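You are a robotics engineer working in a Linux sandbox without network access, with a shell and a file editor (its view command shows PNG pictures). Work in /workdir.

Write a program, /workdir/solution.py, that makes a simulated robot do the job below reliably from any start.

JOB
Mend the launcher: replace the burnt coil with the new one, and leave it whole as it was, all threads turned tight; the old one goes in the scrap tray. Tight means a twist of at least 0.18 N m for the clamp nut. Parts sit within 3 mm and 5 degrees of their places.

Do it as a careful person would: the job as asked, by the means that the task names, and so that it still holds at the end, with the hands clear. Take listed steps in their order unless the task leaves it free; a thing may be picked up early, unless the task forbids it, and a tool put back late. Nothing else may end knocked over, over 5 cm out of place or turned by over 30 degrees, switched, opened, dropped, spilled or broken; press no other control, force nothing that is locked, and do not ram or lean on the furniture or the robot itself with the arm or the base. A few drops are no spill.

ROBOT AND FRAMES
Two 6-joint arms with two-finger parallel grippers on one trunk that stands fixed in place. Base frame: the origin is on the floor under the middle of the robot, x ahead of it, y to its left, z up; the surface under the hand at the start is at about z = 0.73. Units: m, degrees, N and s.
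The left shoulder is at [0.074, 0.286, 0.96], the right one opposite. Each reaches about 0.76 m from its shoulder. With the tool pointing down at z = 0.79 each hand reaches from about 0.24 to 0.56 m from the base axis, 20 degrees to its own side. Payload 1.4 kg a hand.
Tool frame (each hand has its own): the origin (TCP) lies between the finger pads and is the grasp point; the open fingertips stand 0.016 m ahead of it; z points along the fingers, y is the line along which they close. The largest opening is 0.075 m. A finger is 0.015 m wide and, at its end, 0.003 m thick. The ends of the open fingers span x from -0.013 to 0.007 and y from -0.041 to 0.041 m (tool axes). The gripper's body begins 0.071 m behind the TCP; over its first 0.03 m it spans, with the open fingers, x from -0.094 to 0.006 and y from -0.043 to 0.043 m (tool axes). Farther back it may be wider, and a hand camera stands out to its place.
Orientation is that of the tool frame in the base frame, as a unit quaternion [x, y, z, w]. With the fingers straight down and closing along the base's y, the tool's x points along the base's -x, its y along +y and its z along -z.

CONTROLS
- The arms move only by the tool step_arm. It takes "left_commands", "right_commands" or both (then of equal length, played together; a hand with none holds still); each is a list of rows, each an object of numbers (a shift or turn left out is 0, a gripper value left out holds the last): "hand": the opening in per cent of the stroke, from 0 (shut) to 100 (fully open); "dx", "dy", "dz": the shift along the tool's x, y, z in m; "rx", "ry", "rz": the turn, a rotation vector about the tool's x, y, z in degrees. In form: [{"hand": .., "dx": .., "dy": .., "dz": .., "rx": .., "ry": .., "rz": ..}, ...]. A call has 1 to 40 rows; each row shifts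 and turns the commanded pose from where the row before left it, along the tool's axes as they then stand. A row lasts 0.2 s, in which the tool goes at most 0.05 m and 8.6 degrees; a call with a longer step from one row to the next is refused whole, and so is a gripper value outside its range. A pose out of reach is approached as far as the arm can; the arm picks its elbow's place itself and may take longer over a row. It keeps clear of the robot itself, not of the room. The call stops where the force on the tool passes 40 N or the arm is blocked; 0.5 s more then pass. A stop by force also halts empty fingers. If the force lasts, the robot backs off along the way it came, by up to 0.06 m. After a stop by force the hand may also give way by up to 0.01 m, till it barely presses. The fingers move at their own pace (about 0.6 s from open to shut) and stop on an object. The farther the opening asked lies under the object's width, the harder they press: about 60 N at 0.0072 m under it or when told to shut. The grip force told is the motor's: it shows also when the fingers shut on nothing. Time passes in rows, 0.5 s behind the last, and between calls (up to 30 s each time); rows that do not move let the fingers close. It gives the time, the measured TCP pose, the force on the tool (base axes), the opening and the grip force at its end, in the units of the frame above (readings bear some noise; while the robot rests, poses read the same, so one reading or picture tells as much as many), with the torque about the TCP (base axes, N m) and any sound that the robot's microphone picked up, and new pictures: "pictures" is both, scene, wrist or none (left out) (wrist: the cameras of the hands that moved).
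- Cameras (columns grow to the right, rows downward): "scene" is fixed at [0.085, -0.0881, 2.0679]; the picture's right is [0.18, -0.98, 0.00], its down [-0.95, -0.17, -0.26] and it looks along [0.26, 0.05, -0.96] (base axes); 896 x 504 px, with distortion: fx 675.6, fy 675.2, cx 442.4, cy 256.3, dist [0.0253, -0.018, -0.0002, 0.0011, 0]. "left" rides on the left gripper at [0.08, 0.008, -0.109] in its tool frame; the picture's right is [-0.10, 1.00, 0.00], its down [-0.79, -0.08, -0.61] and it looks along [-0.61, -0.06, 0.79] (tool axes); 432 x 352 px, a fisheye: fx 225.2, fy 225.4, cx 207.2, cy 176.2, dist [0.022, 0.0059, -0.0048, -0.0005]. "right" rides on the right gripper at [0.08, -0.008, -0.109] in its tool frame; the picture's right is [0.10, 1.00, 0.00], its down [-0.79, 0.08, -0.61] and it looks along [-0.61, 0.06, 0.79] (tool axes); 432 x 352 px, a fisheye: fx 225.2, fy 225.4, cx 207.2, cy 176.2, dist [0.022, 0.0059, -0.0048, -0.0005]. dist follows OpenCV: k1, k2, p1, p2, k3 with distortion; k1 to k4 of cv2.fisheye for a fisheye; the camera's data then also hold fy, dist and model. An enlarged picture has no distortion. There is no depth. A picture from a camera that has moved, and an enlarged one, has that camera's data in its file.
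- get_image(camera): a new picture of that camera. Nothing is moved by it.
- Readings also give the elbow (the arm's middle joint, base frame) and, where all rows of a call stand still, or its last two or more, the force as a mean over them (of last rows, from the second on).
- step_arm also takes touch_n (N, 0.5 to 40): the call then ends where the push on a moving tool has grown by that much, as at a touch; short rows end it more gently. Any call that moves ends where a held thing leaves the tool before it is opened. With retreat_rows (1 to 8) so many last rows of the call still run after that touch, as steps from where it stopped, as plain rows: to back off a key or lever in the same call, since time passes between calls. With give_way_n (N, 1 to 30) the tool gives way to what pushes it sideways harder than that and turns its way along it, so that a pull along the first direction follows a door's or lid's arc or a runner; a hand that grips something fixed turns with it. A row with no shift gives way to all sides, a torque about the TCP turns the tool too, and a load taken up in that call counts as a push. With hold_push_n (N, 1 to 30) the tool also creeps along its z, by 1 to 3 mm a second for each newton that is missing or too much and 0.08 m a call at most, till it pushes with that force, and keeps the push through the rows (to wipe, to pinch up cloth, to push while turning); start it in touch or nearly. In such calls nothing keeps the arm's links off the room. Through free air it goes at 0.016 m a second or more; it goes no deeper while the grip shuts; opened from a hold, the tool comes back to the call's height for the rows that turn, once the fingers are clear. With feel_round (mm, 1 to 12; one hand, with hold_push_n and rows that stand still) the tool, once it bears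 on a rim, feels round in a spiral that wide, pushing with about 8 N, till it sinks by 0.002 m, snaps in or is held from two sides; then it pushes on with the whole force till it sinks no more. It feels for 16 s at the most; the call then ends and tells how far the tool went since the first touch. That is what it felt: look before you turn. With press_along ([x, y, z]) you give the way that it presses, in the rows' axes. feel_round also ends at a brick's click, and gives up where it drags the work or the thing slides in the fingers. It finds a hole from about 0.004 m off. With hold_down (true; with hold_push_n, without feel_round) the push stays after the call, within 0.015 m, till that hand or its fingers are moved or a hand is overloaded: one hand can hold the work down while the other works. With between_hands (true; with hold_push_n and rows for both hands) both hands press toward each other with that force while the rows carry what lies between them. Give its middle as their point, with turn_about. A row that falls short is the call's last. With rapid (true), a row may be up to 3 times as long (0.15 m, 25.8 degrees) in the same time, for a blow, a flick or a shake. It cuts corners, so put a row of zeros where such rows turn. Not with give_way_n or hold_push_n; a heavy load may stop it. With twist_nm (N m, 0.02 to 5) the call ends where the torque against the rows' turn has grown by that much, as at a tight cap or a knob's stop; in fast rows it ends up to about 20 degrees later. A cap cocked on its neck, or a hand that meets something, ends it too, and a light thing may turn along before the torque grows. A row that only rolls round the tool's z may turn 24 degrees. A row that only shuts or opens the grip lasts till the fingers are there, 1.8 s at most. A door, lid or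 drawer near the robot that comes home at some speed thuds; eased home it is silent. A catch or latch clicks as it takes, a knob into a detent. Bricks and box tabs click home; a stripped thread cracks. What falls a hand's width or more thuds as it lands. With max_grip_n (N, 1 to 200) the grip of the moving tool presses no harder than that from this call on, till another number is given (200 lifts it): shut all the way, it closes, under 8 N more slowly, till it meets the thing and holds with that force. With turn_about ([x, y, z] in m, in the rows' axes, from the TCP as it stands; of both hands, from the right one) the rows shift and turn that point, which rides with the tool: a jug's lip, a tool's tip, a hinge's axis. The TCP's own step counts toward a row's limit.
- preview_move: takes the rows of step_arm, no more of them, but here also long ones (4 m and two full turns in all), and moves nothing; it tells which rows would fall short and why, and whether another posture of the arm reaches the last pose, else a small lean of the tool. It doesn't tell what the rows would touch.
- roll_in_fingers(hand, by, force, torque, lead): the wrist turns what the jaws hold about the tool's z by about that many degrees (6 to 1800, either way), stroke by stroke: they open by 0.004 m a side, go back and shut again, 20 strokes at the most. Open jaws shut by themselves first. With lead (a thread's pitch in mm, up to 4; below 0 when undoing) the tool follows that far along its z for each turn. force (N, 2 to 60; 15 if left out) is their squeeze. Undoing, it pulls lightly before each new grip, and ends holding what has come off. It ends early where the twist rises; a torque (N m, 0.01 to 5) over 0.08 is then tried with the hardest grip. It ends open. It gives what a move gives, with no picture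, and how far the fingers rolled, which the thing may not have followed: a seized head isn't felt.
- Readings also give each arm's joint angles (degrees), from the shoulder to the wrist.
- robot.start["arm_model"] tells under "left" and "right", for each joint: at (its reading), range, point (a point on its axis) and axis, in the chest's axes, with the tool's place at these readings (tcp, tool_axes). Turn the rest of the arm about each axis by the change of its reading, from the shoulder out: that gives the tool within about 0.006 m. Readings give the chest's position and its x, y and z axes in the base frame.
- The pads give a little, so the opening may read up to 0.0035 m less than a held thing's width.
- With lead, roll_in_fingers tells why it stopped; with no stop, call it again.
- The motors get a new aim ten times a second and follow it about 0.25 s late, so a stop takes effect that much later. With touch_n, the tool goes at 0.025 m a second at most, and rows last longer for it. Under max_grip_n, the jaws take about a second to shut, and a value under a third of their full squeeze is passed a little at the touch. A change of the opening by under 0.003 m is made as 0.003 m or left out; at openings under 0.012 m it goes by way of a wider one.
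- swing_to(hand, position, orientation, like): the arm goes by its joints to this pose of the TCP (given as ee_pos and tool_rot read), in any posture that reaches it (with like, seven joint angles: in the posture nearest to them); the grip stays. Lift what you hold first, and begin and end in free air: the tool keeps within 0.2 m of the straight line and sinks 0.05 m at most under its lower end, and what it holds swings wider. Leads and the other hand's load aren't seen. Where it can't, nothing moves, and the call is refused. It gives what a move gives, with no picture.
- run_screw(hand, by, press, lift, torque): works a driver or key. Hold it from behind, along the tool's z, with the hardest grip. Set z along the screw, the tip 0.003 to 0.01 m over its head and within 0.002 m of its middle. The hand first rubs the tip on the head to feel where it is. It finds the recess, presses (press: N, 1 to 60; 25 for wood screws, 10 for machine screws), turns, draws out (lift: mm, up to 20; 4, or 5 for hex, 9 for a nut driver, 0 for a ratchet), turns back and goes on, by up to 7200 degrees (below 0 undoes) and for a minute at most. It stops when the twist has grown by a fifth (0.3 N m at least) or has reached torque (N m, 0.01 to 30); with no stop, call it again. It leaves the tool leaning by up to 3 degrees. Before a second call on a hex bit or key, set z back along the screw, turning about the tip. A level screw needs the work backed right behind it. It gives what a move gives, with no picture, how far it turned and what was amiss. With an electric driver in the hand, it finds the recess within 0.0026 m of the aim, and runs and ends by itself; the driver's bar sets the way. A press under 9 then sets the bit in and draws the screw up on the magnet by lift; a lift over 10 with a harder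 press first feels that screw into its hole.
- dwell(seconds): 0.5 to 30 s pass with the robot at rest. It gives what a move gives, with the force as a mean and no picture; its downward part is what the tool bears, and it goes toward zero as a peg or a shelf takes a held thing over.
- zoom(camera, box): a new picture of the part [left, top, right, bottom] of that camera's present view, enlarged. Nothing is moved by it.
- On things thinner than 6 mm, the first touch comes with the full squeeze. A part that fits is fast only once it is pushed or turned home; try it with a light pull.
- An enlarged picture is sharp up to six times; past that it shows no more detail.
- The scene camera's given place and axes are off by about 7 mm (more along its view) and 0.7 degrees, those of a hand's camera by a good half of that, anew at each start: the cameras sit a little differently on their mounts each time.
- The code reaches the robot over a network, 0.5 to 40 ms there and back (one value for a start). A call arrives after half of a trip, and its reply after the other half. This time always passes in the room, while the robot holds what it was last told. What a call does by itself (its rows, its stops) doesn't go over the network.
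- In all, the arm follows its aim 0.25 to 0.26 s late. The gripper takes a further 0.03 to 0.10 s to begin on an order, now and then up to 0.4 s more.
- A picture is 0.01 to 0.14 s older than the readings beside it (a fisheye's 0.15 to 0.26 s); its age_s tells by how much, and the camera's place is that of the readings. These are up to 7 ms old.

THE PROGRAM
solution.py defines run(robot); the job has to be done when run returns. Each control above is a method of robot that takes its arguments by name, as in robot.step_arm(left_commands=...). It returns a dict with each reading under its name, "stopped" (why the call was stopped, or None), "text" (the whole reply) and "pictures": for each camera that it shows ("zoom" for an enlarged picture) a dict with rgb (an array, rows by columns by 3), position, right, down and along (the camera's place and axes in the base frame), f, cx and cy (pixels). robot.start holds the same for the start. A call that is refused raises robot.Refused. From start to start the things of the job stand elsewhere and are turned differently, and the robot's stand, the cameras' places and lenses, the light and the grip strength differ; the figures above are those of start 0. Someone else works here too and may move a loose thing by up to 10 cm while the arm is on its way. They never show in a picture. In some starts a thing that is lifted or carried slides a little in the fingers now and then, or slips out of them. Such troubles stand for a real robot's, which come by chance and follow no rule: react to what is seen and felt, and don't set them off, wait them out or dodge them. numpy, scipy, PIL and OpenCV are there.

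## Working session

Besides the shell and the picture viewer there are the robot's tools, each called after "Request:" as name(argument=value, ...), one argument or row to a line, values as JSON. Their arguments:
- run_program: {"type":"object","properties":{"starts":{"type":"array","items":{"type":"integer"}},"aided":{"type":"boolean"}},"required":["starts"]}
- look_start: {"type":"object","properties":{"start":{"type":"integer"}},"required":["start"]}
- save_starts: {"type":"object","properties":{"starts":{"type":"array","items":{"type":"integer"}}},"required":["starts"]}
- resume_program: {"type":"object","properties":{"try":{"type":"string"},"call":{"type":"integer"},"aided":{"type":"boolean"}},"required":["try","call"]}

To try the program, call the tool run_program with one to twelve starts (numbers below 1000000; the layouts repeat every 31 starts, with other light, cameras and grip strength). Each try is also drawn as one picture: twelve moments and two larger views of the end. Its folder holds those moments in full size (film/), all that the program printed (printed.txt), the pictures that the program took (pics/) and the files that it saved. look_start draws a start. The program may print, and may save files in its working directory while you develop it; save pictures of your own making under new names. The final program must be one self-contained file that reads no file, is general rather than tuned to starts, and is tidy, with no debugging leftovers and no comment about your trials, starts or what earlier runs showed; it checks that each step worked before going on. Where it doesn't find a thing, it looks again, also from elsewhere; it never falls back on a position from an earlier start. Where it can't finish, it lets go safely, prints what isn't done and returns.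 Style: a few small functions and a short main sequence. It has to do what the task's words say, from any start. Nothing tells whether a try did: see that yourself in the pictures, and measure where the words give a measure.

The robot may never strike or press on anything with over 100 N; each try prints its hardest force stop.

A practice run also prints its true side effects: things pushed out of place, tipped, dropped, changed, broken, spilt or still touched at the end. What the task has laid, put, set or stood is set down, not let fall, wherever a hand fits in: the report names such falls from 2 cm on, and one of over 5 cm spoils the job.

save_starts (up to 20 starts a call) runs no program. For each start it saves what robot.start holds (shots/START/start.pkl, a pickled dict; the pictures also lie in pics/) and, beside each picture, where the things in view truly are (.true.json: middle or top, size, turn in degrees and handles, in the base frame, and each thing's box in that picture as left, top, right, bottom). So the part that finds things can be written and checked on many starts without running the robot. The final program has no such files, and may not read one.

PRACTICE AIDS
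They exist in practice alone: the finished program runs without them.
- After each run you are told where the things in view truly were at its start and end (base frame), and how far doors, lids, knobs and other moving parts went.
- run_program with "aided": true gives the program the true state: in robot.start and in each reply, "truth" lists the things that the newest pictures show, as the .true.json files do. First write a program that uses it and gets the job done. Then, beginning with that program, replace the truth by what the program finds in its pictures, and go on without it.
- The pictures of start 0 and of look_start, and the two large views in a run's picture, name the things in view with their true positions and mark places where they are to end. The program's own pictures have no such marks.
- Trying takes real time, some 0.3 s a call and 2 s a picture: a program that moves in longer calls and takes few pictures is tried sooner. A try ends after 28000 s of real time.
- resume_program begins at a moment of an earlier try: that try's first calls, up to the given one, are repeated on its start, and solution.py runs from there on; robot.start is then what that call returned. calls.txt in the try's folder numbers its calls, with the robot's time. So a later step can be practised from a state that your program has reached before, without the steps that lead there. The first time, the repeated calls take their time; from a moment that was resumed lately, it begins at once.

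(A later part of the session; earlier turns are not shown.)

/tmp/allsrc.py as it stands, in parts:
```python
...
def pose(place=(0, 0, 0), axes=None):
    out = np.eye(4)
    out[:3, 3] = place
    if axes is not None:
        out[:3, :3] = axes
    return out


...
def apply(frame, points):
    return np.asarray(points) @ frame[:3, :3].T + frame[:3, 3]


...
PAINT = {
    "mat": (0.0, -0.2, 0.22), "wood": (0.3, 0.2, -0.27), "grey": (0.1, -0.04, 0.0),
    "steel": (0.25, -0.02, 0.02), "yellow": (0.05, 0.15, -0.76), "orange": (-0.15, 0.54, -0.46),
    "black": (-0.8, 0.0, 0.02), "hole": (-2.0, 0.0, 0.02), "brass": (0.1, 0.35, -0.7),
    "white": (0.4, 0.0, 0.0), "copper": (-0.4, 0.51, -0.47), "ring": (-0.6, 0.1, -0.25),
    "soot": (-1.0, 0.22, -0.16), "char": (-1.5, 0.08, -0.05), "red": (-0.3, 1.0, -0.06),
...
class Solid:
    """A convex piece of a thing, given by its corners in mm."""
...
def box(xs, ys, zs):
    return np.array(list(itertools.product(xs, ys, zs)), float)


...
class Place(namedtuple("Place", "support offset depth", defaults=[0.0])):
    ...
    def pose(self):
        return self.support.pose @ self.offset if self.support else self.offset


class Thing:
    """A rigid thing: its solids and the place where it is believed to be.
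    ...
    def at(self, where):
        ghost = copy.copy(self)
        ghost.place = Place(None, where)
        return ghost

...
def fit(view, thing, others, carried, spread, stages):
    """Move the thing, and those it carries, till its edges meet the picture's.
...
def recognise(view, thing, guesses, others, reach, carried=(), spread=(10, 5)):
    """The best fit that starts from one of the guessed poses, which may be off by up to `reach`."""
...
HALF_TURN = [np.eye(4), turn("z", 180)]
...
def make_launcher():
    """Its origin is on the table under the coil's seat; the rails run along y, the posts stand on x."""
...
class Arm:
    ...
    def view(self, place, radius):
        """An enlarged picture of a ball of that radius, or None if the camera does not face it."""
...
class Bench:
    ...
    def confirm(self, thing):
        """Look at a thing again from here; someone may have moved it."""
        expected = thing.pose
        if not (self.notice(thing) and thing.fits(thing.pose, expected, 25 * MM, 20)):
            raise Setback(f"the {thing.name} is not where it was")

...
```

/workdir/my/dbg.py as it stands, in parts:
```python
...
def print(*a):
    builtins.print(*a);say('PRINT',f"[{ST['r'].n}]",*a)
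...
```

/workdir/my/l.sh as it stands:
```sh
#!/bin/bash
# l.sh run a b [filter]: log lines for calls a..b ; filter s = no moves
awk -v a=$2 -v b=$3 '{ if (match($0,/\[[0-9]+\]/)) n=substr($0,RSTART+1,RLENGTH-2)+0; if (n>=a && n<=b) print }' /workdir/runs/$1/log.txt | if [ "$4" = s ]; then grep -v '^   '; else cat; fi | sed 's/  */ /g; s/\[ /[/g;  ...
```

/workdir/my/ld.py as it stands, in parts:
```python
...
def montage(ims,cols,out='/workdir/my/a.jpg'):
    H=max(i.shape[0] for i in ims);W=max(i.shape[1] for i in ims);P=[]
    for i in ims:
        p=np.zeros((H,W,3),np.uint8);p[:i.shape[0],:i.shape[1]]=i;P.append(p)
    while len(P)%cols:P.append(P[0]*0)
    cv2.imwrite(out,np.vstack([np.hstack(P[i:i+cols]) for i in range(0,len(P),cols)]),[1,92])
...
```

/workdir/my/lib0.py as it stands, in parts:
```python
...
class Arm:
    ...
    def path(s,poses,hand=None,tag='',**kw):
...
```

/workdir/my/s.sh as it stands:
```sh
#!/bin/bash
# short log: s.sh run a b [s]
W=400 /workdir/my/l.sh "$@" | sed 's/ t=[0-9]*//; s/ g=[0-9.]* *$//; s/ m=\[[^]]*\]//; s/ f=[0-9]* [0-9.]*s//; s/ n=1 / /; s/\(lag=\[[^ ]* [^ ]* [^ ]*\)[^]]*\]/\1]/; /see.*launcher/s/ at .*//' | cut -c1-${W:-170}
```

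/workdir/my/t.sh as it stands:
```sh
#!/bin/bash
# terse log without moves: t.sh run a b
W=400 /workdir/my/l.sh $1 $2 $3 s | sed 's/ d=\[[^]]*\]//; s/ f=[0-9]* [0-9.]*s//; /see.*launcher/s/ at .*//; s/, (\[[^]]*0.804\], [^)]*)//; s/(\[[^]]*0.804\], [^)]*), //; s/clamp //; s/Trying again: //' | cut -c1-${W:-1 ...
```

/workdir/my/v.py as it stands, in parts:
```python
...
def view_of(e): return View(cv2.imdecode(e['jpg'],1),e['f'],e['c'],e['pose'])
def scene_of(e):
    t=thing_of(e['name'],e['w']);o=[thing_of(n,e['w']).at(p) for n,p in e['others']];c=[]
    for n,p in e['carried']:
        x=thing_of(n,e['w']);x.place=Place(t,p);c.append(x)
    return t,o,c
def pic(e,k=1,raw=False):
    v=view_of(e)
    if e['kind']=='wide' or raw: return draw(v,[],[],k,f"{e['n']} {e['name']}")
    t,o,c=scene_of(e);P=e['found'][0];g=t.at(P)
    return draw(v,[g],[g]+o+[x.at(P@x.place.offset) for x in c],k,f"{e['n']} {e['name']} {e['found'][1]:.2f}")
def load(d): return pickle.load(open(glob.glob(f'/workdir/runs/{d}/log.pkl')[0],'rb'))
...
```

View /workdir/my/a.jpg

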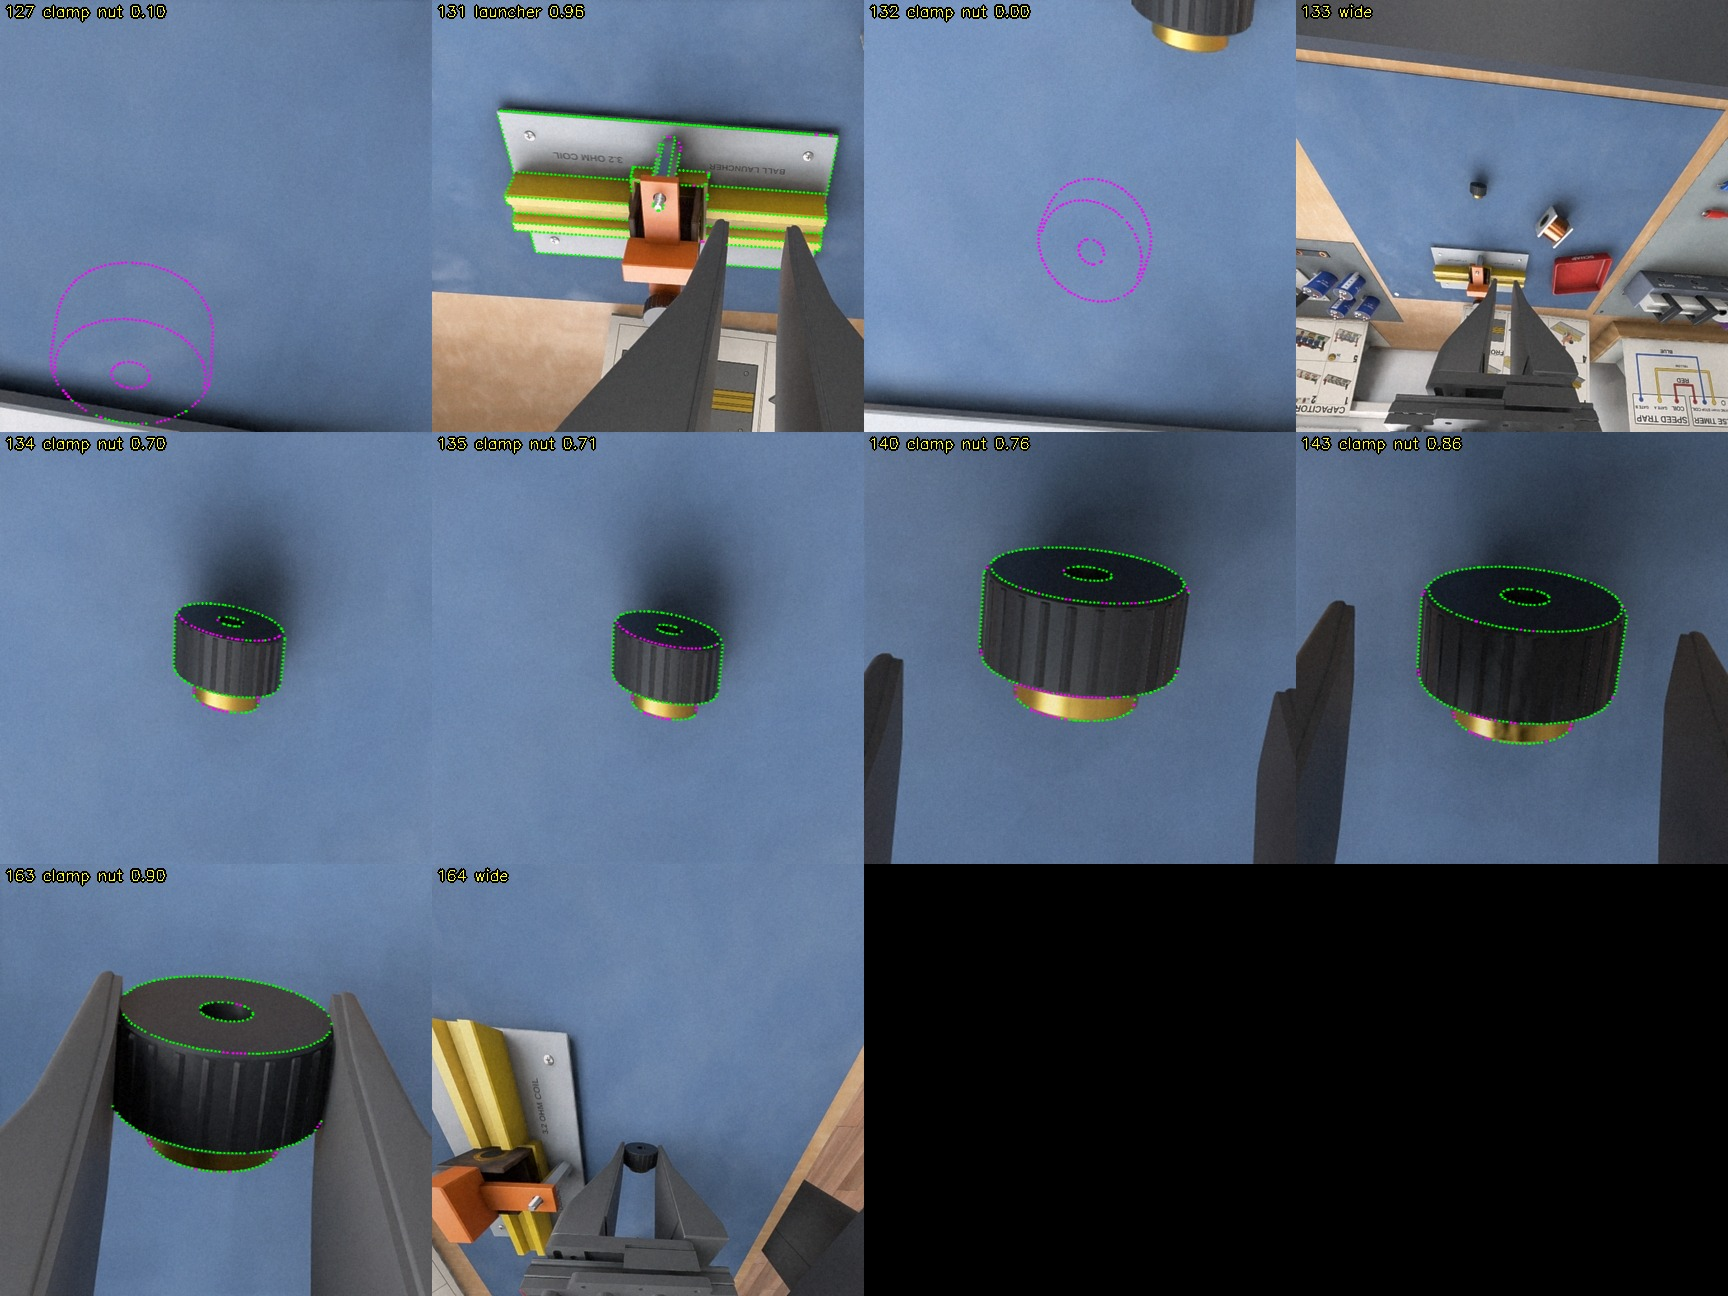

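```bash
cd /workdir; for s in 64 65 66; do echo $s; n=$(grep -m1 DROP runs/026_start$s/log.txt | sed 's/.*\[\([0-9]*\)\].*/\1/'); my/t.sh 026_start$s $((n+5)) $((n+125)) | grep -v "launcher\|back_off\|wide\|^plan\|^approach" | head -32; done; cat > my/vv.py <<'E'
# vv.py run:n run:n ... -> my/a.jpg
from v import *
ims=[];C={}
for a in sys.argv[1:]:
    d,ns=a.split(':')
    if d not in C: C={d:load(d)}
    for n in ns.split(','): ims+=[pic(e,float(os.environ.get('K',1)),'RAW' in os.environ) for e in C[d] if e['n']==int(n) and 'jpg' in e]
montage(ims,min(len(ims),int(os.environ.get('C',4))))
E
```

```text
64
 see[245] nut 0.08 g=1 at [346.9 -263. 21.1] h=-90 tilt=1.0 [([0.34, -0.199, 0.741], -10.0, 0), ([0.603, -0.299, 0.744], -178.0, 90)]
 see[250] nut 0.00 g=1 at [338.5 -254.2 9.] h=-90 tilt=0.0 [([0.34, -0.199, 0.741], -10.0, 0), ([0.603, -0.299, 0.744], -178.0, 90)]
 see[252] nut 0.18 g=26 at [345.6 72.5 13.5] h=-0 tilt=4.0 [([0.34, -0.199, 0.741], -10.0, 0), ([0.603, -0.299, 0.744], -178.0, 90)]
 see[253] nut 0.20 g=26 at [343.7 59.5 13.7] h=167 tilt=89.5 [([0.34, -0.199, 0.741], -10.0, 0), ([0.603, -0.299, 0.744], -178.0, 90)]
 see[254] nut 0.18 g=26 at [366.7 25.1 18.3] h=-0 tilt=0.5 [([0.34, -0.199, 0.741], -10.0, 0), ([0.603, -0.299, 0.744], -178.0, 90)]
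 see[255] nut 0.29 g=26 at [485. 357.1 15.9] h=-41 tilt=86.4 [([0.34, -0.199, 0.741], -10.0, 0), ([0.603, -0.299, 0.744], -178.0, 90)]
 see[256] nut 0.20 g=100 at [343.8 77. 16.9] h=-31 tilt=163.0 [([0.34, -0.199, 0.741], -10.0, 0), ([0.603, -0.299, 0.744], -178.0, 90)]
 see[257] nut 0.27 g=100 at [347.5 64.3 10.] h=57 tilt=135.7 [([0.34, -0.199, 0.741], -10.0, 0), ([0.603, -0.299, 0.744], -178.0, 90)]
 see[258] nut 0.19 g=100 at [369.9 23. 22.4] h=102 tilt=17.7 [([0.34, -0.199, 0.741], -10.0, 0), ([0.603, -0.299, 0.744], -178.0, 90)]
 see[259] nut 0.32 g=100 at [487.1 360.6 13.4] h=-44 tilt=87.2 [([0.34, -0.199, 0.741], -10.0, 0), ([0.603, -0.299, 0.744], -178.0, 90)]
 see[264] nut 0.00 g=1 at [338.5 -254.2 9.] h=-90 tilt=0.0 [([0.34, -0.199, 0.741], -10.0, 0), ([0.603, -0.299, 0.744], -178.0, 90)]
 see[266] nut 0.27 g=26 at [432.2 -171.1 23.] h=105 tilt=90.7 [([0.34, -0.199, 0.741], -10.0, 0), ([0.603, -0.299, 0.744], -178.0, 90)]
 see[267] nut 0.15 g=26 at [569.7 -551.4 26.3] h=-162 tilt=88.0 [([0.34, -0.199, 0.741], -10.0, 0), ([0.603, -0.299, 0.744], -178.0, 90)]
 see[268] nut 0.67 g=26 at [610.3 -286.6 5.1] h=-85 tilt=91.1 [([0.34, -0.199, 0.741], -10.0, 0), ([0.603, -0.299, 0.744], -178.0, 90)]
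 see[269] nut 0.72 g=1 at [599.9 -287.5 16.1] h=92 tilt=89.9 [([0.34, -0.199, 0.741], -10.0, 0), ([0.603, -0.299, 0.744], -178.0, 90)]
 -> right hold 11 [339. -249. 14.] h=-90 tilt=90.0 18.3s
 see[274] nut 0.62 g=1 at [605.2 -288.3 12.1] h=93 tilt=89.5 [([0.34, -0.199, 0.741], -10.0, 0), ([0.603, -0.299, 0.744], -178.0, 90)]
 see[277] nut 0.55 g=1 at [604.8 -288.2 12.4] h=93 tilt=86.6 [([0.34, -0.199, 0.741], -10.0, 0), ([0.603, -0.299, 0.744], -178.0, 90)]
grasp[282] nut 
bring[293] [339. -249. 14.] h=-90 tilt=90.0
 see[297] nut 0.53 g=5 at [340.1 -250.2 42.5] h=92 tilt=95.4 [([0.34, -0.199, 0.741], -10.0, 0), ([0.34, -0.256, 0.776], -160.0, 93)]
PRINT [297] the nut is not seen in the fingers.
let_go[299]
release[345] [334.4 -256.7 13.7] h=179 tilt=85.4
 see[351] nut 0.73 g=1 at [335.1 -253.8 13.8] h=-179 tilt=90.1 [([0.34, -0.199, 0.741], -10.0, 0), ([0.337, -0.261, 0.745], -90.0, 90)]
 see[352] nut 0.69 g=1 at [335.2 -253.8 13.7] h=-179 tilt=90.1 [([0.34, -0.199, 0.741], -10.0, 0), ([0.337, -0.261, 0.745], -90.0, 90)]
 -> right hold 11 [339. -249. 14.] h=-90 tilt=90.0 14.2s
 see[357] nut 0.73 g=1 at [335.1 -254.5 13.7] h=-179 tilt=90.5 [([0.34, -0.199, 0.741], -10.0, 0), ([0.337, -0.261, 0.745], -90.0, 90)]
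 see[360] nut 0.70 g=1 at [335. -254.1 13.3] h=-179 tilt=90.3 [([0.34, -0.199, 0.741], -10.0, 0), ([0.337, -0.261, 0.745], -90.0, 90)]
65
 see[122] nut 0.11 g=1 at [401.5 -175.7 20.9] h=-89 tilt=1.1 [([0.453, -0.15, 0.748], -147.0, 180)]
 see[127] nut 0.11 g=1 at [412.5 -184.9 29.6] h=-89 tilt=0.8 [([0.453, -0.15, 0.748], -147.0, 180)]
 see[129] nut 0.57 g=26 at [451.3 -149.3 19.7] h=-0 tilt=179.5 [([0.453, -0.15, 0.748], -147.0, 180)]
 see[130] nut 0.58 g=1 at [451.2 -149.3 19.8] h=-0 tilt=179.7 [([0.453, -0.15, 0.748], -147.0, 180)]
 -> right hold 67 [339. 0. 14.] h=90 tilt=90.0 15.6s
 see[136] nut 0.58 g=1 at [454. -149.8 13.3] h=-0 tilt=179.3 [([0.453, -0.15, 0.748], -147.0, 180)]
 see[140] nut 0.63 g=1 at [454.1 -150. 13.5] h=-0 tilt=179.3 [([0.453, -0.15, 0.748], -147.0, 180)]
grasp[151] nut 
bring[162] [339. 0. 14.] h=90 tilt=90.0
 see[166] nut 0.48 g=5 at [340.9 -10.1 41.3] h=-63 tilt=98.1 [([0.34, -0.004, 0.772], 178.0, 90)]
PRINT [166] the nut is not seen in the fingers.
let_go[168]
release[214] [395.1 -162.9 15.6] h=-115 tilt=124.6
 see[222] nut 0.27 g=1 at [401.5 -163.7 10.6] h=-112 tilt=130.0 [([0.403, -0.164, 0.741], 105.0, 180)]
 see[227] nut 0.39 g=1 at [400.9 -163.3 11.6] h=-119 tilt=119.4 [([0.403, -0.164, 0.741], 105.0, 180)]
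 see[229] nut 0.75 g=26 at [403.9 -163.7 6.3] h=0 tilt=0.5 [([0.403, -0.164, 0.741], 105.0, 180)]
 see[230] nut 0.75 g=1 at [404.2 -163.9 5.7] h=0 tilt=0.3 [([0.403, -0.164, 0.741], 105.0, 180)]
 -> right hold 0 [387. -162. 9.] h=-0 tilt=0.0 0.1s
 see[235] nut 0.65 g=1 at [404.9 -164.7 4.8] h=0 tilt=0.5 [([0.403, -0.164, 0.741], 105.0, 180)]
 see[238] nut 0.53 g=1 at [404.3 -164.8 4.8] h=0 tilt=0.4 [([0.403, -0.164, 0.741], 105.0, 180)]
PRINT [238] the nut is not where it was.
66
 see[141] nut 0.10 g=1 at [350.5 -65.9 24.6] h=-75 tilt=3.1 [([0.384, 0.023, 0.741], -53.0, 180)]
 see[146] nut 0.01 g=1 at [354.1 -43.2 22.6] h=-75 tilt=0.2 [([0.384, 0.023, 0.741], -53.0, 180)]
 see[148] nut 0.75 g=26 at [385.6 9.9 12.1] h=0 tilt=179.8 [([0.384, 0.023, 0.741], -53.0, 180)]
 see[149] nut 0.71 g=1 at [385.6 9.8 12.1] h=0 tilt=179.7 [([0.384, 0.023, 0.741], -53.0, 180)]
 -> right hold 52 [336. 0. 9.] h=-0 tilt=180.0 37.6s
 see[155] nut 0.63 g=1 at [385.9 11. 10.6] h=0 tilt=179.7 [([0.384, 0.023, 0.741], -53.0, 180)]
 see[159] nut 0.61 g=1 at [385.2 11.4 11.1] h=0 tilt=179.6 [([0.384, 0.023, 0.741], -53.0, 180)]
grasp[165] nut 
bring[176] [336. 0. 9.] h=-0 tilt=180.0
 see[180] nut 0.60 g=5 at [336.3 -0.9 40.4] h=15 tilt=177.2 [([0.336, 0.011, 0.771], -39.0, 180)]
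release[195] [336. 0. 9.] h=-0 tilt=180.0
 see[201] nut 0.76 g=1 at [336.3 -0.8 11.1] h=0 tilt=179.5 [([0.334, 0.011, 0.742], -38.0, 177)]
 -> left hold 49 [336. 0. 14.] h=-90 tilt=90.0 35.8s
 see[208] hand 0.91 g=1 at [371.2 167.9 262.8] h=-0 tilt=169.4 
 see[214] nut 0.54 g=1 at [342.4 0.3 8.7] h=-0 tilt=178.2 [([0.334, 0.011, 0.742], -38.0, 177)]
PRINT [214] the nut is not where it was.
 see[218] nut 0.60 g=1 at [342.2 0.3 9.2] h=-0 tilt=178.4 [([0.334, 0.011, 0.742], -38.0, 177)]
 see[219] nut 0.59 g=1 at [342.2 0.2 9.3] h=-0 tilt=178.3 [([0.334, 0.011, 0.742], -38.0, 177)]
 -> right hold 52 [336. 0. 9.] h=-0 tilt=180.0 38.5s
 see[226] nut 0.69 g=1 at [335.3 -0.3 10.2] h=-0 tilt=179.8 [([0.334, 0.011, 0.742], -38.0, 177)]
 see[229] nut 0.76 g=1 at [334.4 -0.2 10.2] h=-0 tilt=179.5 [([0.334, 0.011, 0.742], -38.0, 177)]
grasp[235] nut 
bring[246] [336. 0. 9.] h=-0 tilt=180.0
 see[250] nut 0.60 g=5 at [335.7 0.8 38.8] h=-0 tilt=177.3 [([0.334, 0.013, 0.768], -38.0, 180)]
```

```bash
cd /workdir/my; python3 vv.py 026_start71:196 026_start64:277,297 026_start65:140,166,229,238 026_start66:214
```

```text
(no output)
```

View /workdir/my/a.jpg

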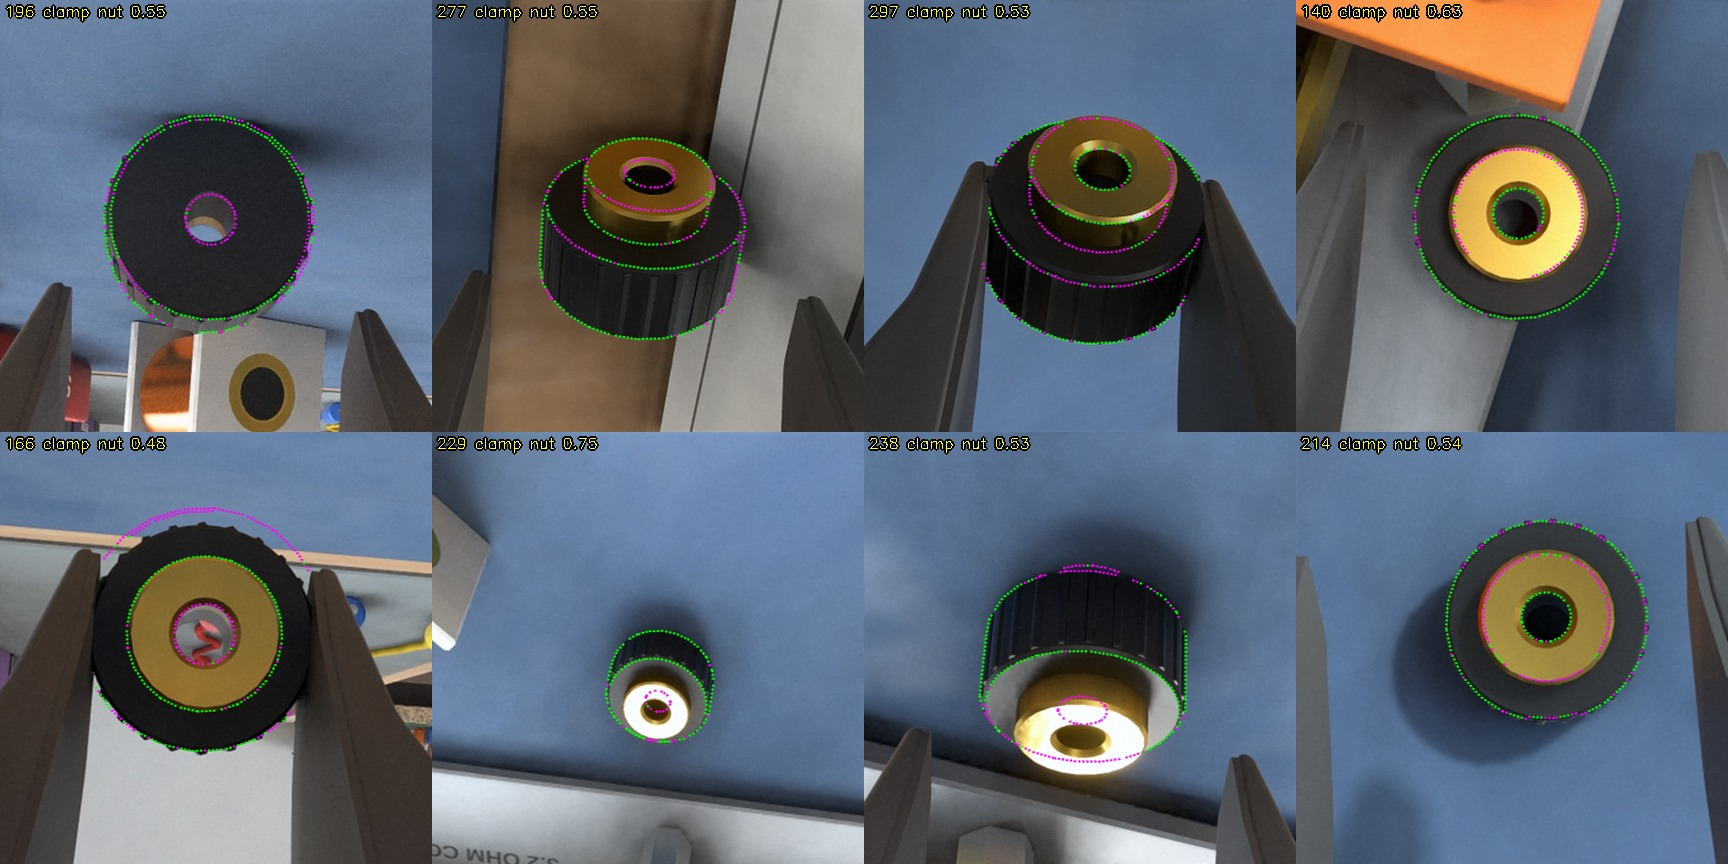

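```bash
cd /workdir; grep PRINT runs/026_start63/log.txt | cut -c1-70 | tr '\n' ' ' | sed 's/PRINT//g; s/Trying again: the//g'; echo; grep PRINT runs/026_start67/log.txt | cut -c1-70 | tr '\n' ' ' | sed 's/PRINT//g; s/Trying again: the//g'
```

```text
 [344] DROP clamp bridge 9 23  [348]  clamp bridge is not seen in the fingers.  [442] DROP burnt coil 8 21  [446]  burnt coil is not seen in the fingers.  [457]  burnt coil does not lie in the scrap tra  [616] DROP clamp bridge 6 22  [620]  clamp bridge is not seen in the fingers.  [789] DROP clamp nut 4 30  [793]  clamp nut is not seen in the fingers.  [875]  launcher is not where it was.  [893]  launcher is not where it was.  [911]  launcher is not where it was.  [929]  launcher is not where it was.  [947]  launcher is not where it was.  [1110] DROP clamp nut 2 16  [1114]  clamp nut is not seen in the fingers.  [1364] The launcher is mended. 
 [321] DROP clamp bridge 11 18  [325]  clamp bridge is not seen in the fingers.  [448]  new coil is not where it was.  [513]  new coil did not go down into its place.  [611]  new coil did not go down into its place.  [645]  new coil did not go down into its place.  [747]  new coil did not go down into its place.  [902] DROP clamp nut 5 25  [906]  clamp nut is not seen in the fingers.  [1334] The launcher is mended. 
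```

```bash
cd /workdir; W=175 my/s.sh 026_start67 478 515; my/t.sh 026_start63 858 876; cd my; python3 vv.py 026_start63:875,893 026_start67:512,513
```

```text
 [478] r p=[395.2 -315.7 46.] h=-12 lag=[-2.9 0. -2.2] f=[-0.8 -0.7 -3.9] w=43.9
 [479] r p=[395. -315.8 48.1] h=-12 lag=[-3.1 -0.1 -2.1] f=[0.6 -0.4 -4.4] w=43.9
 [480] r p=[395.1 -315.6 50.6] h=-12 lag=[-3.1 0.1 -1.6] f=[0.8 0.3 -4.2] w=43.9
 [481] r p=[395.1 -316.1 53.] h=-12 lag=[-3.1 -0.4 -2.1] f=[1.7 0.8 -4.2] w=43.9
 [482] r p=[394.6 -315.7 55.9] h=-12 lag=[-3.6 0. -2.2] f=[0.1 -0.2 -3.9] w=43.9
 [483] r p=[395.5 -316.2 58.1] h=-12 lag=[-2.8 -0.5 -2.9] f=[0.1 0.5 -3.5] w=43.9
 [484] r n=0 p=[395.6 -316.2 58.1] h=-12 lag=[-2.7 -0.5 -2.9] f=[0.1 -0.6 -3.2] w=43.9
bring[484] [562.5 -217.6 33.5] h=1 tilt=0.0
 [485] r n=24 p=[556.3 -218.9 94.5] h=0 lag=[-3.3 -0.9 -0.6] f=[-3.9 -0.8 -0.4] w=43.9
 [486] sync moved=[0. -0.1 -0.8] lag=[-3.3 -1. -1.4]
 see[488] new coil 0.75 g=5 d=[-0.9 -0.2 0.3 0.1 0. 0.1] at [558.1 -219. 72.4] h=-180 tilt=0.9 [([0.556, -0.223, 0.803], -91.0, 1)]
 see[489] launcher 0.80 g=1 d=[-1.5 0.8 2. -0.3 -0.1 -0.2]
 [490] r p=[556.9 -217.8 89.2] h=0 lag=[-3.5 -0.1 -1.6] f=[2.6 -0.2 -2.1] w=43.9
 [491] r p=[559. -217.9 87.4] h=0 lag=[-4.2 -0.2 -0.9] f=[-4.3 -0.7 -2.4] w=43.9
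 [492] r p=[560.4 -218.2 83.9] h=1 lag=[-3.5 -0.6 -2.] f=[1.8 0.4 -1.6] w=43.9
 [493] r p=[560.2 -217.8 82.7] h=1 lag=[-3.7 -0.5 -0.7] f=[-0.8 0.3 -0.9] w=43.9
 [494] r p=[560.4 -217.9 81.] h=1 lag=[-3.6 -0.6 0.1] f=[-0.9 0.1 -0.5] w=43.9
 [495] r p=[561.4 -217.5 77.6] h=0 lag=[-2.6 -0.4 -0.9] f=[-4. -1.4 -2.2] w=43.9
 [496] r p=[559.5 -218.5 74.8] h=1 lag=[-4. -1.4 -1.2] f=[3. 1.5 -1.5] w=43.9
 [497] r p=[559.6 -218.3 74.3] h=0 lag=[-4.4 -1.6 -0.7] f=[-3.4 -0.3 -1.] w=43.9
 see[499] new coil 0.82 g=5 d=[0.1 -0. 0.1 -0. 0.1 -0.] at [561.8 -218.3 53.1] h=-179 tilt=0.2 [([0.558, -0.22, 0.785], -90.0, 0)]
 see[500] launcher 0.82 g=1 d=[-0.9 -0.7 1.3 -0. -0.1 0.]
 [501] r p=[560.7 -217.6 71.9] h=0 lag=[-4. -1.5 -0.8] f=[-1.8 -0.5 -1.7] w=43.9
 [502] r p=[561.3 -217.1 70.5] h=1 lag=[-3.2 -0.9 -0.7] f=[-1.1 -0.5 -1.4] w=43.9
 [503] r p=[560.4 -217.2 69.] h=1 lag=[-3.7 -0.7 -0.7] f=[1.2 0.3 -0.5] w=43.9
 [504] r p=[561. -217.6 68.] h=0 lag=[-3.1 -0.9 -0.3] f=[0.6 -0.3 -0.5] w=43.9
 [505] r p=[560. -217.4 66.1] h=1 lag=[-3.8 -0.7 -0.7] f=[0.2 0.6 -0.2] w=43.9
 [506] r p=[560.2 -217.7 65.2] h=1 lag=[-3.7 -0.9 -0.1] f=[-1. -0.1 -1.9] w=43.9
 [507] r p=[560.1 -217.1 63.3] h=1 lag=[-3.9 -0.4 -0.7] f=[2.1 -0.6 2.8] w=43.9
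 [508] r p=[560. -216.9 62.9] h=1 lag=[-4. -0.2 0.5] f=[-0.2 -1.9 1.9] w=43.9
 [509] r p=[560. -217.1 62.5] h=1 lag=[-4. -0.4 1.6] f=[0.2 -0.4 5.] w=43.9
 [510] r p=[560. -217.3 62.3] h=1 lag=[-4. -0.6 2.8] f=[1.1 -0.2 6.6] w=43.9
 see[512] new coil 0.82 g=5 d=[-0.1 0. -0. 0. 0. 0.] at [562. -217.3 40.9] h=-179 tilt=0.1 [([0.558, -0.22, 0.775], -90.0, 0)]
 see[513] launcher 0.82 g=1 d=[-1.1 0.2 -0.7 -0. 0. 0.2]
PRINT [513] Trying again: the new coil did not go down into its place.
back_off[513]
 [514] r n=3 p=[560.9 -217.6 62.8] h=0 lag=[-4. -0.6 2.8] f=[0. -0.6 6.2] w=43.9
 [515] r n=4 p=[558.3 -218.8 83.4] h=0 lag=[-2.7 -1.2 -4.4] f=[1. 0.6 -4.2] w=43.9
let_go[515]
 see[859] nut 0.93 g=5 at [561.8 -74.5 77.5] h=2 tilt=0.2 [([0.39, -0.096, 0.741], -133.0, 0), ([0.555, -0.071, 0.81], -152.0, 0)]
 see[860] launcher 0.84 g=1
reach_for_nut[862] nut
 see[864] launcher 0.85 g=1
 see[868] launcher 0.82 g=1
 see[872] launcher 0.79 g=1
approach[872] nut 
PRINT [875] the launcher is not where it was.
back_off[875]
```

View /workdir/my/a.jpg

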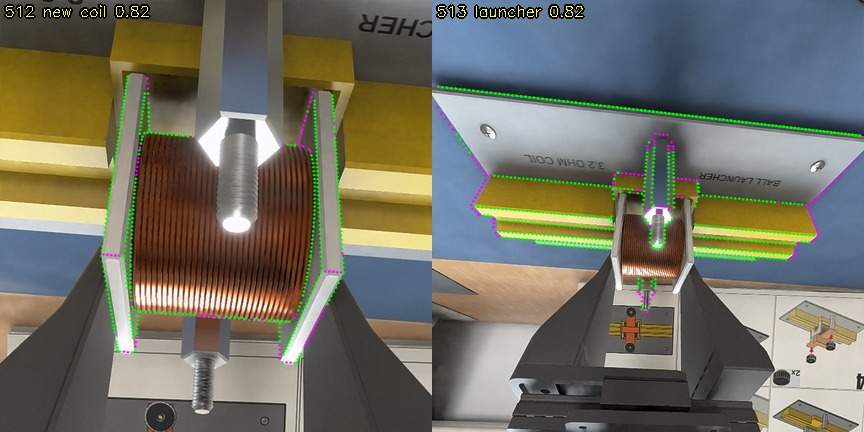

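```bash
cd /workdir/my; K=2 C=2 python3 vv.py 026_start67:489,500; ./s.sh 026_start67 575 800 s | grep -A1 "g=5" | grep -v "^--\|wide" | cut -c1-150
```

```text
 see[586] new coil 0.75 g=5 d=[0.6 0.3 -0.3 -0.1 -0.2 -0.2] at [559.3 -216.4 72.3] h=-179 tilt=0.5 [([0.554, -0.217, 0.804], -90.0, 1)]
 see[587] launcher 0.82 g=1 d=[0.3 -1.4 1.9 -0. 0.1 -0.1]
 see[597] new coil 0.78 g=5 d=[-0.2 0. -0.3 -0. 0.3 0.1] at [562.9 -218. 52.4] h=-179 tilt=0.5 [([0.559, -0.221, 0.786], -90.0, 0)]
 see[598] launcher 0.82 g=1 d=[-0.4 0.5 0.2 -0.1 0.1 0.2]
 see[610] new coil 0.79 g=5 d=[0. -0.1 0. 0. -0. -0.] at [562.3 -217.5 40.8] h=-180 tilt=0.1 [([0.558, -0.221, 0.775], -90.0, 0)]
 see[611] launcher 0.81 g=1 d=[-0.6 0.7 -0.7 0. 0. 0.]
 see[616] new coil 0.76 g=5 d=[0. 0. 0. 0. -0. 0.] at [558.7 -218.9 60.2] h=-180 tilt=1.0 [([0.554, -0.221, 0.793], -90.0, 1)]
bring[616] [562.5 -217.6 33.5] h=1 tilt=0.0
 see[620] new coil 0.71 g=5 d=[-0.1 -0. -0.1 -0. 0.1 -0.] at [559.8 -218.4 69.4] h=-179 tilt=0.8 [([0.556, -0.221, 0.803], -90.0, 1)]
 see[621] launcher 0.83 g=1 d=[-0.6 0.4 0.6 0.1 0.2 0.]
 see[631] new coil 0.79 g=5 d=[-0.1 -0. -0.1 -0. 0. -0.] at [562.2 -216.9 51.9] h=-179 tilt=0.2 [([0.558, -0.22, 0.786], -90.0, 0)]
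 see[632] launcher 0.82 g=1 d=[-0.2 0.3 -0.2 -0.1 0. 0.1]
 see[644] new coil 0.81 g=5 d=[0. -0. 0. 0. -0.1 -0.] at [562.8 -216.9 40.7] h=-179 tilt=0.0 [([0.558, -0.22, 0.775], -90.0, 0)]
 see[645] launcher 0.83 g=1 d=[-0.3 0.3 -0.7 -0. 0. 0.1]
 see[723] new coil 0.71 g=5 d=[0.7 1. 0.3 -0. 0.1 -0.] at [559.1 -215.9 71.2] h=-179 tilt=1.0 [([0.554, -0.217, 0.803], -89.0, 1)]
 see[724] launcher 0.93 g=1 d=[3.2 -1.1 -0.3 0.1 -0.1 -0.1]
 see[734] new coil 0.79 g=5 d=[-0. -0. -0.1 0. -0. -0.] at [563. -218.2 52.9] h=-180 tilt=0.1 [([0.56, -0.22, 0.785], -90.0, 0)]
 see[735] launcher 0.82 g=1 d=[-1.7 -0.4 1.2 -0.1 0.1 -0.1]
 see[746] new coil 0.80 g=5 d=[-0.1 0. 0.1 -0. 0. 0.] at [562.4 -217.7 41.6] h=-180 tilt=0.1 [([0.558, -0.221, 0.775], -90.0, 0)]
 see[747] launcher 0.82 g=1 d=[-0.6 0.7 0. 0.1 0.1 0.1]
 see[752] new coil 0.75 g=5 d=[0. 0. 0. 0. -0. 0.] at [559.5 -219. 60.6] h=-180 tilt=1.1 [([0.555, -0.221, 0.793], -90.0, 1)]
bring[752] [562.5 -217.6 33.5] h=1 tilt=0.0
 see[756] new coil 0.75 g=5 d=[-0. -0. 0.1 -0. -0. -0.] at [557.9 -218.4 69.1] h=-179 tilt=1.2 [([0.554, -0.222, 0.802], -90.0, 1)]
 see[757] launcher 0.82 g=1 d=[-0.6 0.8 0.8 -0. 0.2 0.2]
 see[767] new coil 0.80 g=5 d=[-0. -0. -0.1 -0. -0. 0.] at [562.5 -217.6 52.1] h=-179 tilt=0.1 [([0.558, -0.22, 0.786], -90.0, 0)]
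 see[768] launcher 0.94 g=1 d=[2.2 0.7 -1.7 -0. 0. 0.2]
 see[786] new coil 0.80 g=5 d=[0.2 0. 0.2 -0. -0.2 -0.] at [563.3 -217.5 32.3] h=-180 tilt=0.3 [([0.56, -0.22, 0.765], -90.0, 0)]
 see[787] launcher 0.78 g=1 d=[-1.5 -0.4 0.4 -0.1 -0.3 -0.1]
```

View /workdir/my/a.jpg

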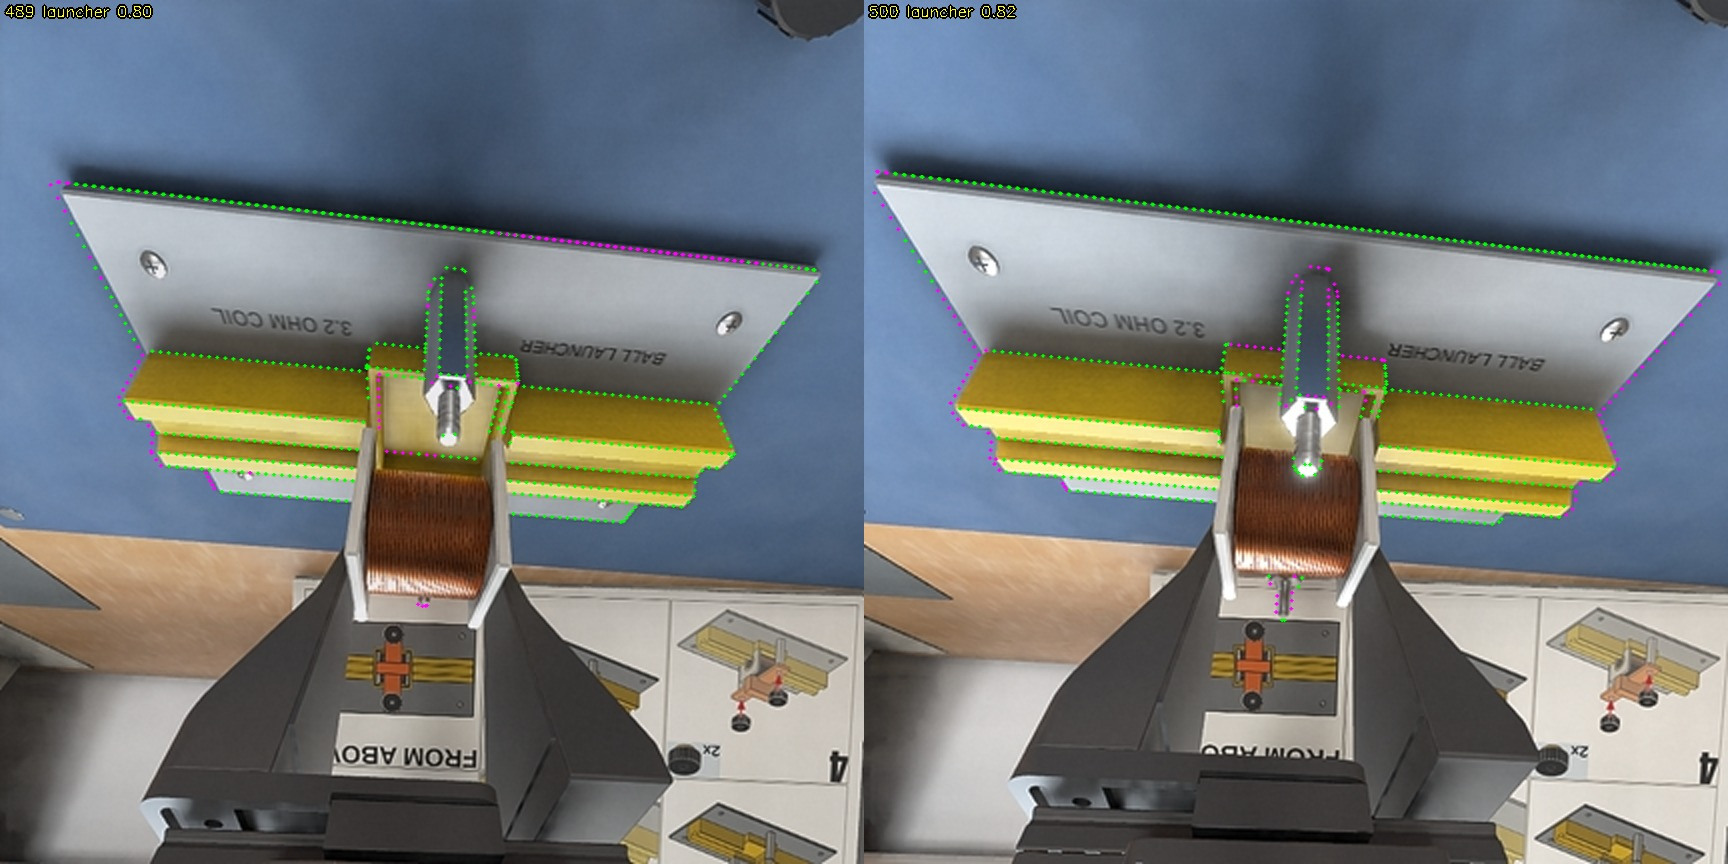

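```bash
cd /workdir/my
cat > fitx.py <<'E'
from v import *
import ld
def plate_single(t):
    s=list(t.solids);s[0]=Solid(np.vstack([box((-62.05,62.05),(-110,110),[6.3]),box((-61,61),(-109,109),[6.2])]),'steel')
    return Thing('launcher',s,'yellow',HALF_TURN)
def plate_both(t):
    s=list(plate_single(t).solids);ld.PAINT['side']=(-.3,-.02,.02)
    s[1]=Solid(box((-62,62),(-109.9,109.9),(3,6.2)),'side');s.append(Solid(box((-62,62),(-109.9,109.9),(0,3)),'hole',traced=False))
    return Thing('launcher',s,'yellow',HALF_TURN)
def polish(view,thing,best,others,carried,ks):
    eye=view.pose[:3,3];P=best.pose
    for k in ks:
        f=fit(view,thing.at(pose((apply(P,thing.middle)-eye)*k)@P),others,carried,(10,5),[[3,2.5,2],[2,2]])
        best=max(best,f,key=lambda f:f.share)
    return best
A=make_launcher();B=plate_single(A);out=[]
for d in sorted(glob.glob('/workdir/runs/02[036]*'))[int(sys.argv[1])::2]:
    d=os.path.basename(d);es=[e for e in load(d) if e['name']=='launcher' and len(e['guesses'])==1]
    for e in es[::5]+[e for e in es if d=='026_start67' and e['n'] in(489,500,513,587,598,735)]:
        v=view_of(e);_,o,c=scene_of(e);r={}
        r['A']=recognise(v,A,e['guesses'],o,e['reach'],c);r['Ap']=polish(v,A,r['A'],o,c,(-.015,.015))
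        r['B']=recognise(v,B,e['guesses'],o,e['reach'],c);r['Bp']=polish(v,B,r['B'],o,c,(-.015,.015))
        r['Bpp']=polish(v,B,max([r['Bp'],polish(v,B,r['Ap']._replace(share=0),o,c,[0])],key=lambda f:f.share),o,c,(-.025,-.008,.008,.025))
        out.append((d,e['n'],{k:(f.pose,f.share) for k,f in r.items()}))
pickle.dump(out,open(f'/tmp/fitx{sys.argv[1]}.pkl','wb'))
E
cat > /tmp/t5.py <<'E'
from ld import *
R=sum((pickle.load(open(f'/tmp/fitx{i}.pkl','rb')) for i in (0,1)),[]);print(len(R))
for k in R[0][2]:
    e=np.array([np.linalg.norm(apply(r[k][0],(0,0,.04))-apply(r['Bpp'][0],(0,0,.04)))*1e3 for _,_,r in R]);s=np.array([r[k][1] for _,_,r in R])
    print(k,'share',s.mean().round(3),np.percentile(s,[1,5]),'err>0.7,1.2,2:',[(e>t).sum() for t in(.7,1.2,2)],[(R[i][0][-8:],R[i][1],e[i].round(1),s[i].round(2),R[i][2]['Bpp'][1].round(2)) for i in np.argsort(-e)[:4]])
E
timeout 575 python3 fitx.py 0 & timeout 575 python3 fitx.py 1; wait; PYTHONPATH=.:$PYTHONPATH python3 /tmp/t5.py | sed 's/np\.[a-z0-9]*//g'
```

```text
324
A share 0.857 [0.71 0.76] err>0.7,1.2,2: [(30), (19), (17)] [('_start30', 156, (9.9), (0.79), (0.93)), ('0_start4', 227, (8.7), (0.23), (0.25)), ('_start39', 861, (3.3), (0.77), (0.77)), ('_start67', 757, (3.1), (0.82), (0.92))]
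Ap share 0.866 [0.71 0.77] err>0.7,1.2,2: [(13), (5), (4)] [('_start36', 653, (3.6), (0.78), (0.75)), ('_start66', 158, (2.7), (0.77), (0.94)), ('0_start4', 227, (2.3), (0.27), (0.25)), ('_start59', 633, (2.3), (0.86), (0.88))]
B share 0.856 [0.7  0.75] err>0.7,1.2,2: [(14), (11), (9)] [('0_start4', 227, (18.4), (0.21), (0.25)), ('_start66', 158, (4.5), (0.78), (0.94)), ('_start39', 861, (3.3), (0.77), (0.77)), ('_start67', 735, (2.9), (0.81), (0.93))]
Bp share 0.861 [0.71 0.76] err>0.7,1.2,2: [(6), (5), (3)] [('0_start4', 227, (21.1), (0.22), (0.25)), ('_start39', 861, (3.3), (0.77), (0.77)), ('_start59', 633, (2.2), (0.86), (0.88)), ('_start66', 158, (1.7), (0.87), (0.94))]
Bpp share 0.864 [0.71 0.76] err>0.7,1.2,2: [(0), (0), (0)] [('_start15', 10, (0.0), (0.82), (0.82)), ('_start15', 31, (0.0), (0.83), (0.83)), ('_start15', 77, (0.0), (0.94), (0.94)), ('_start15', 156, (0.0), (0.83), (0.83))]
```

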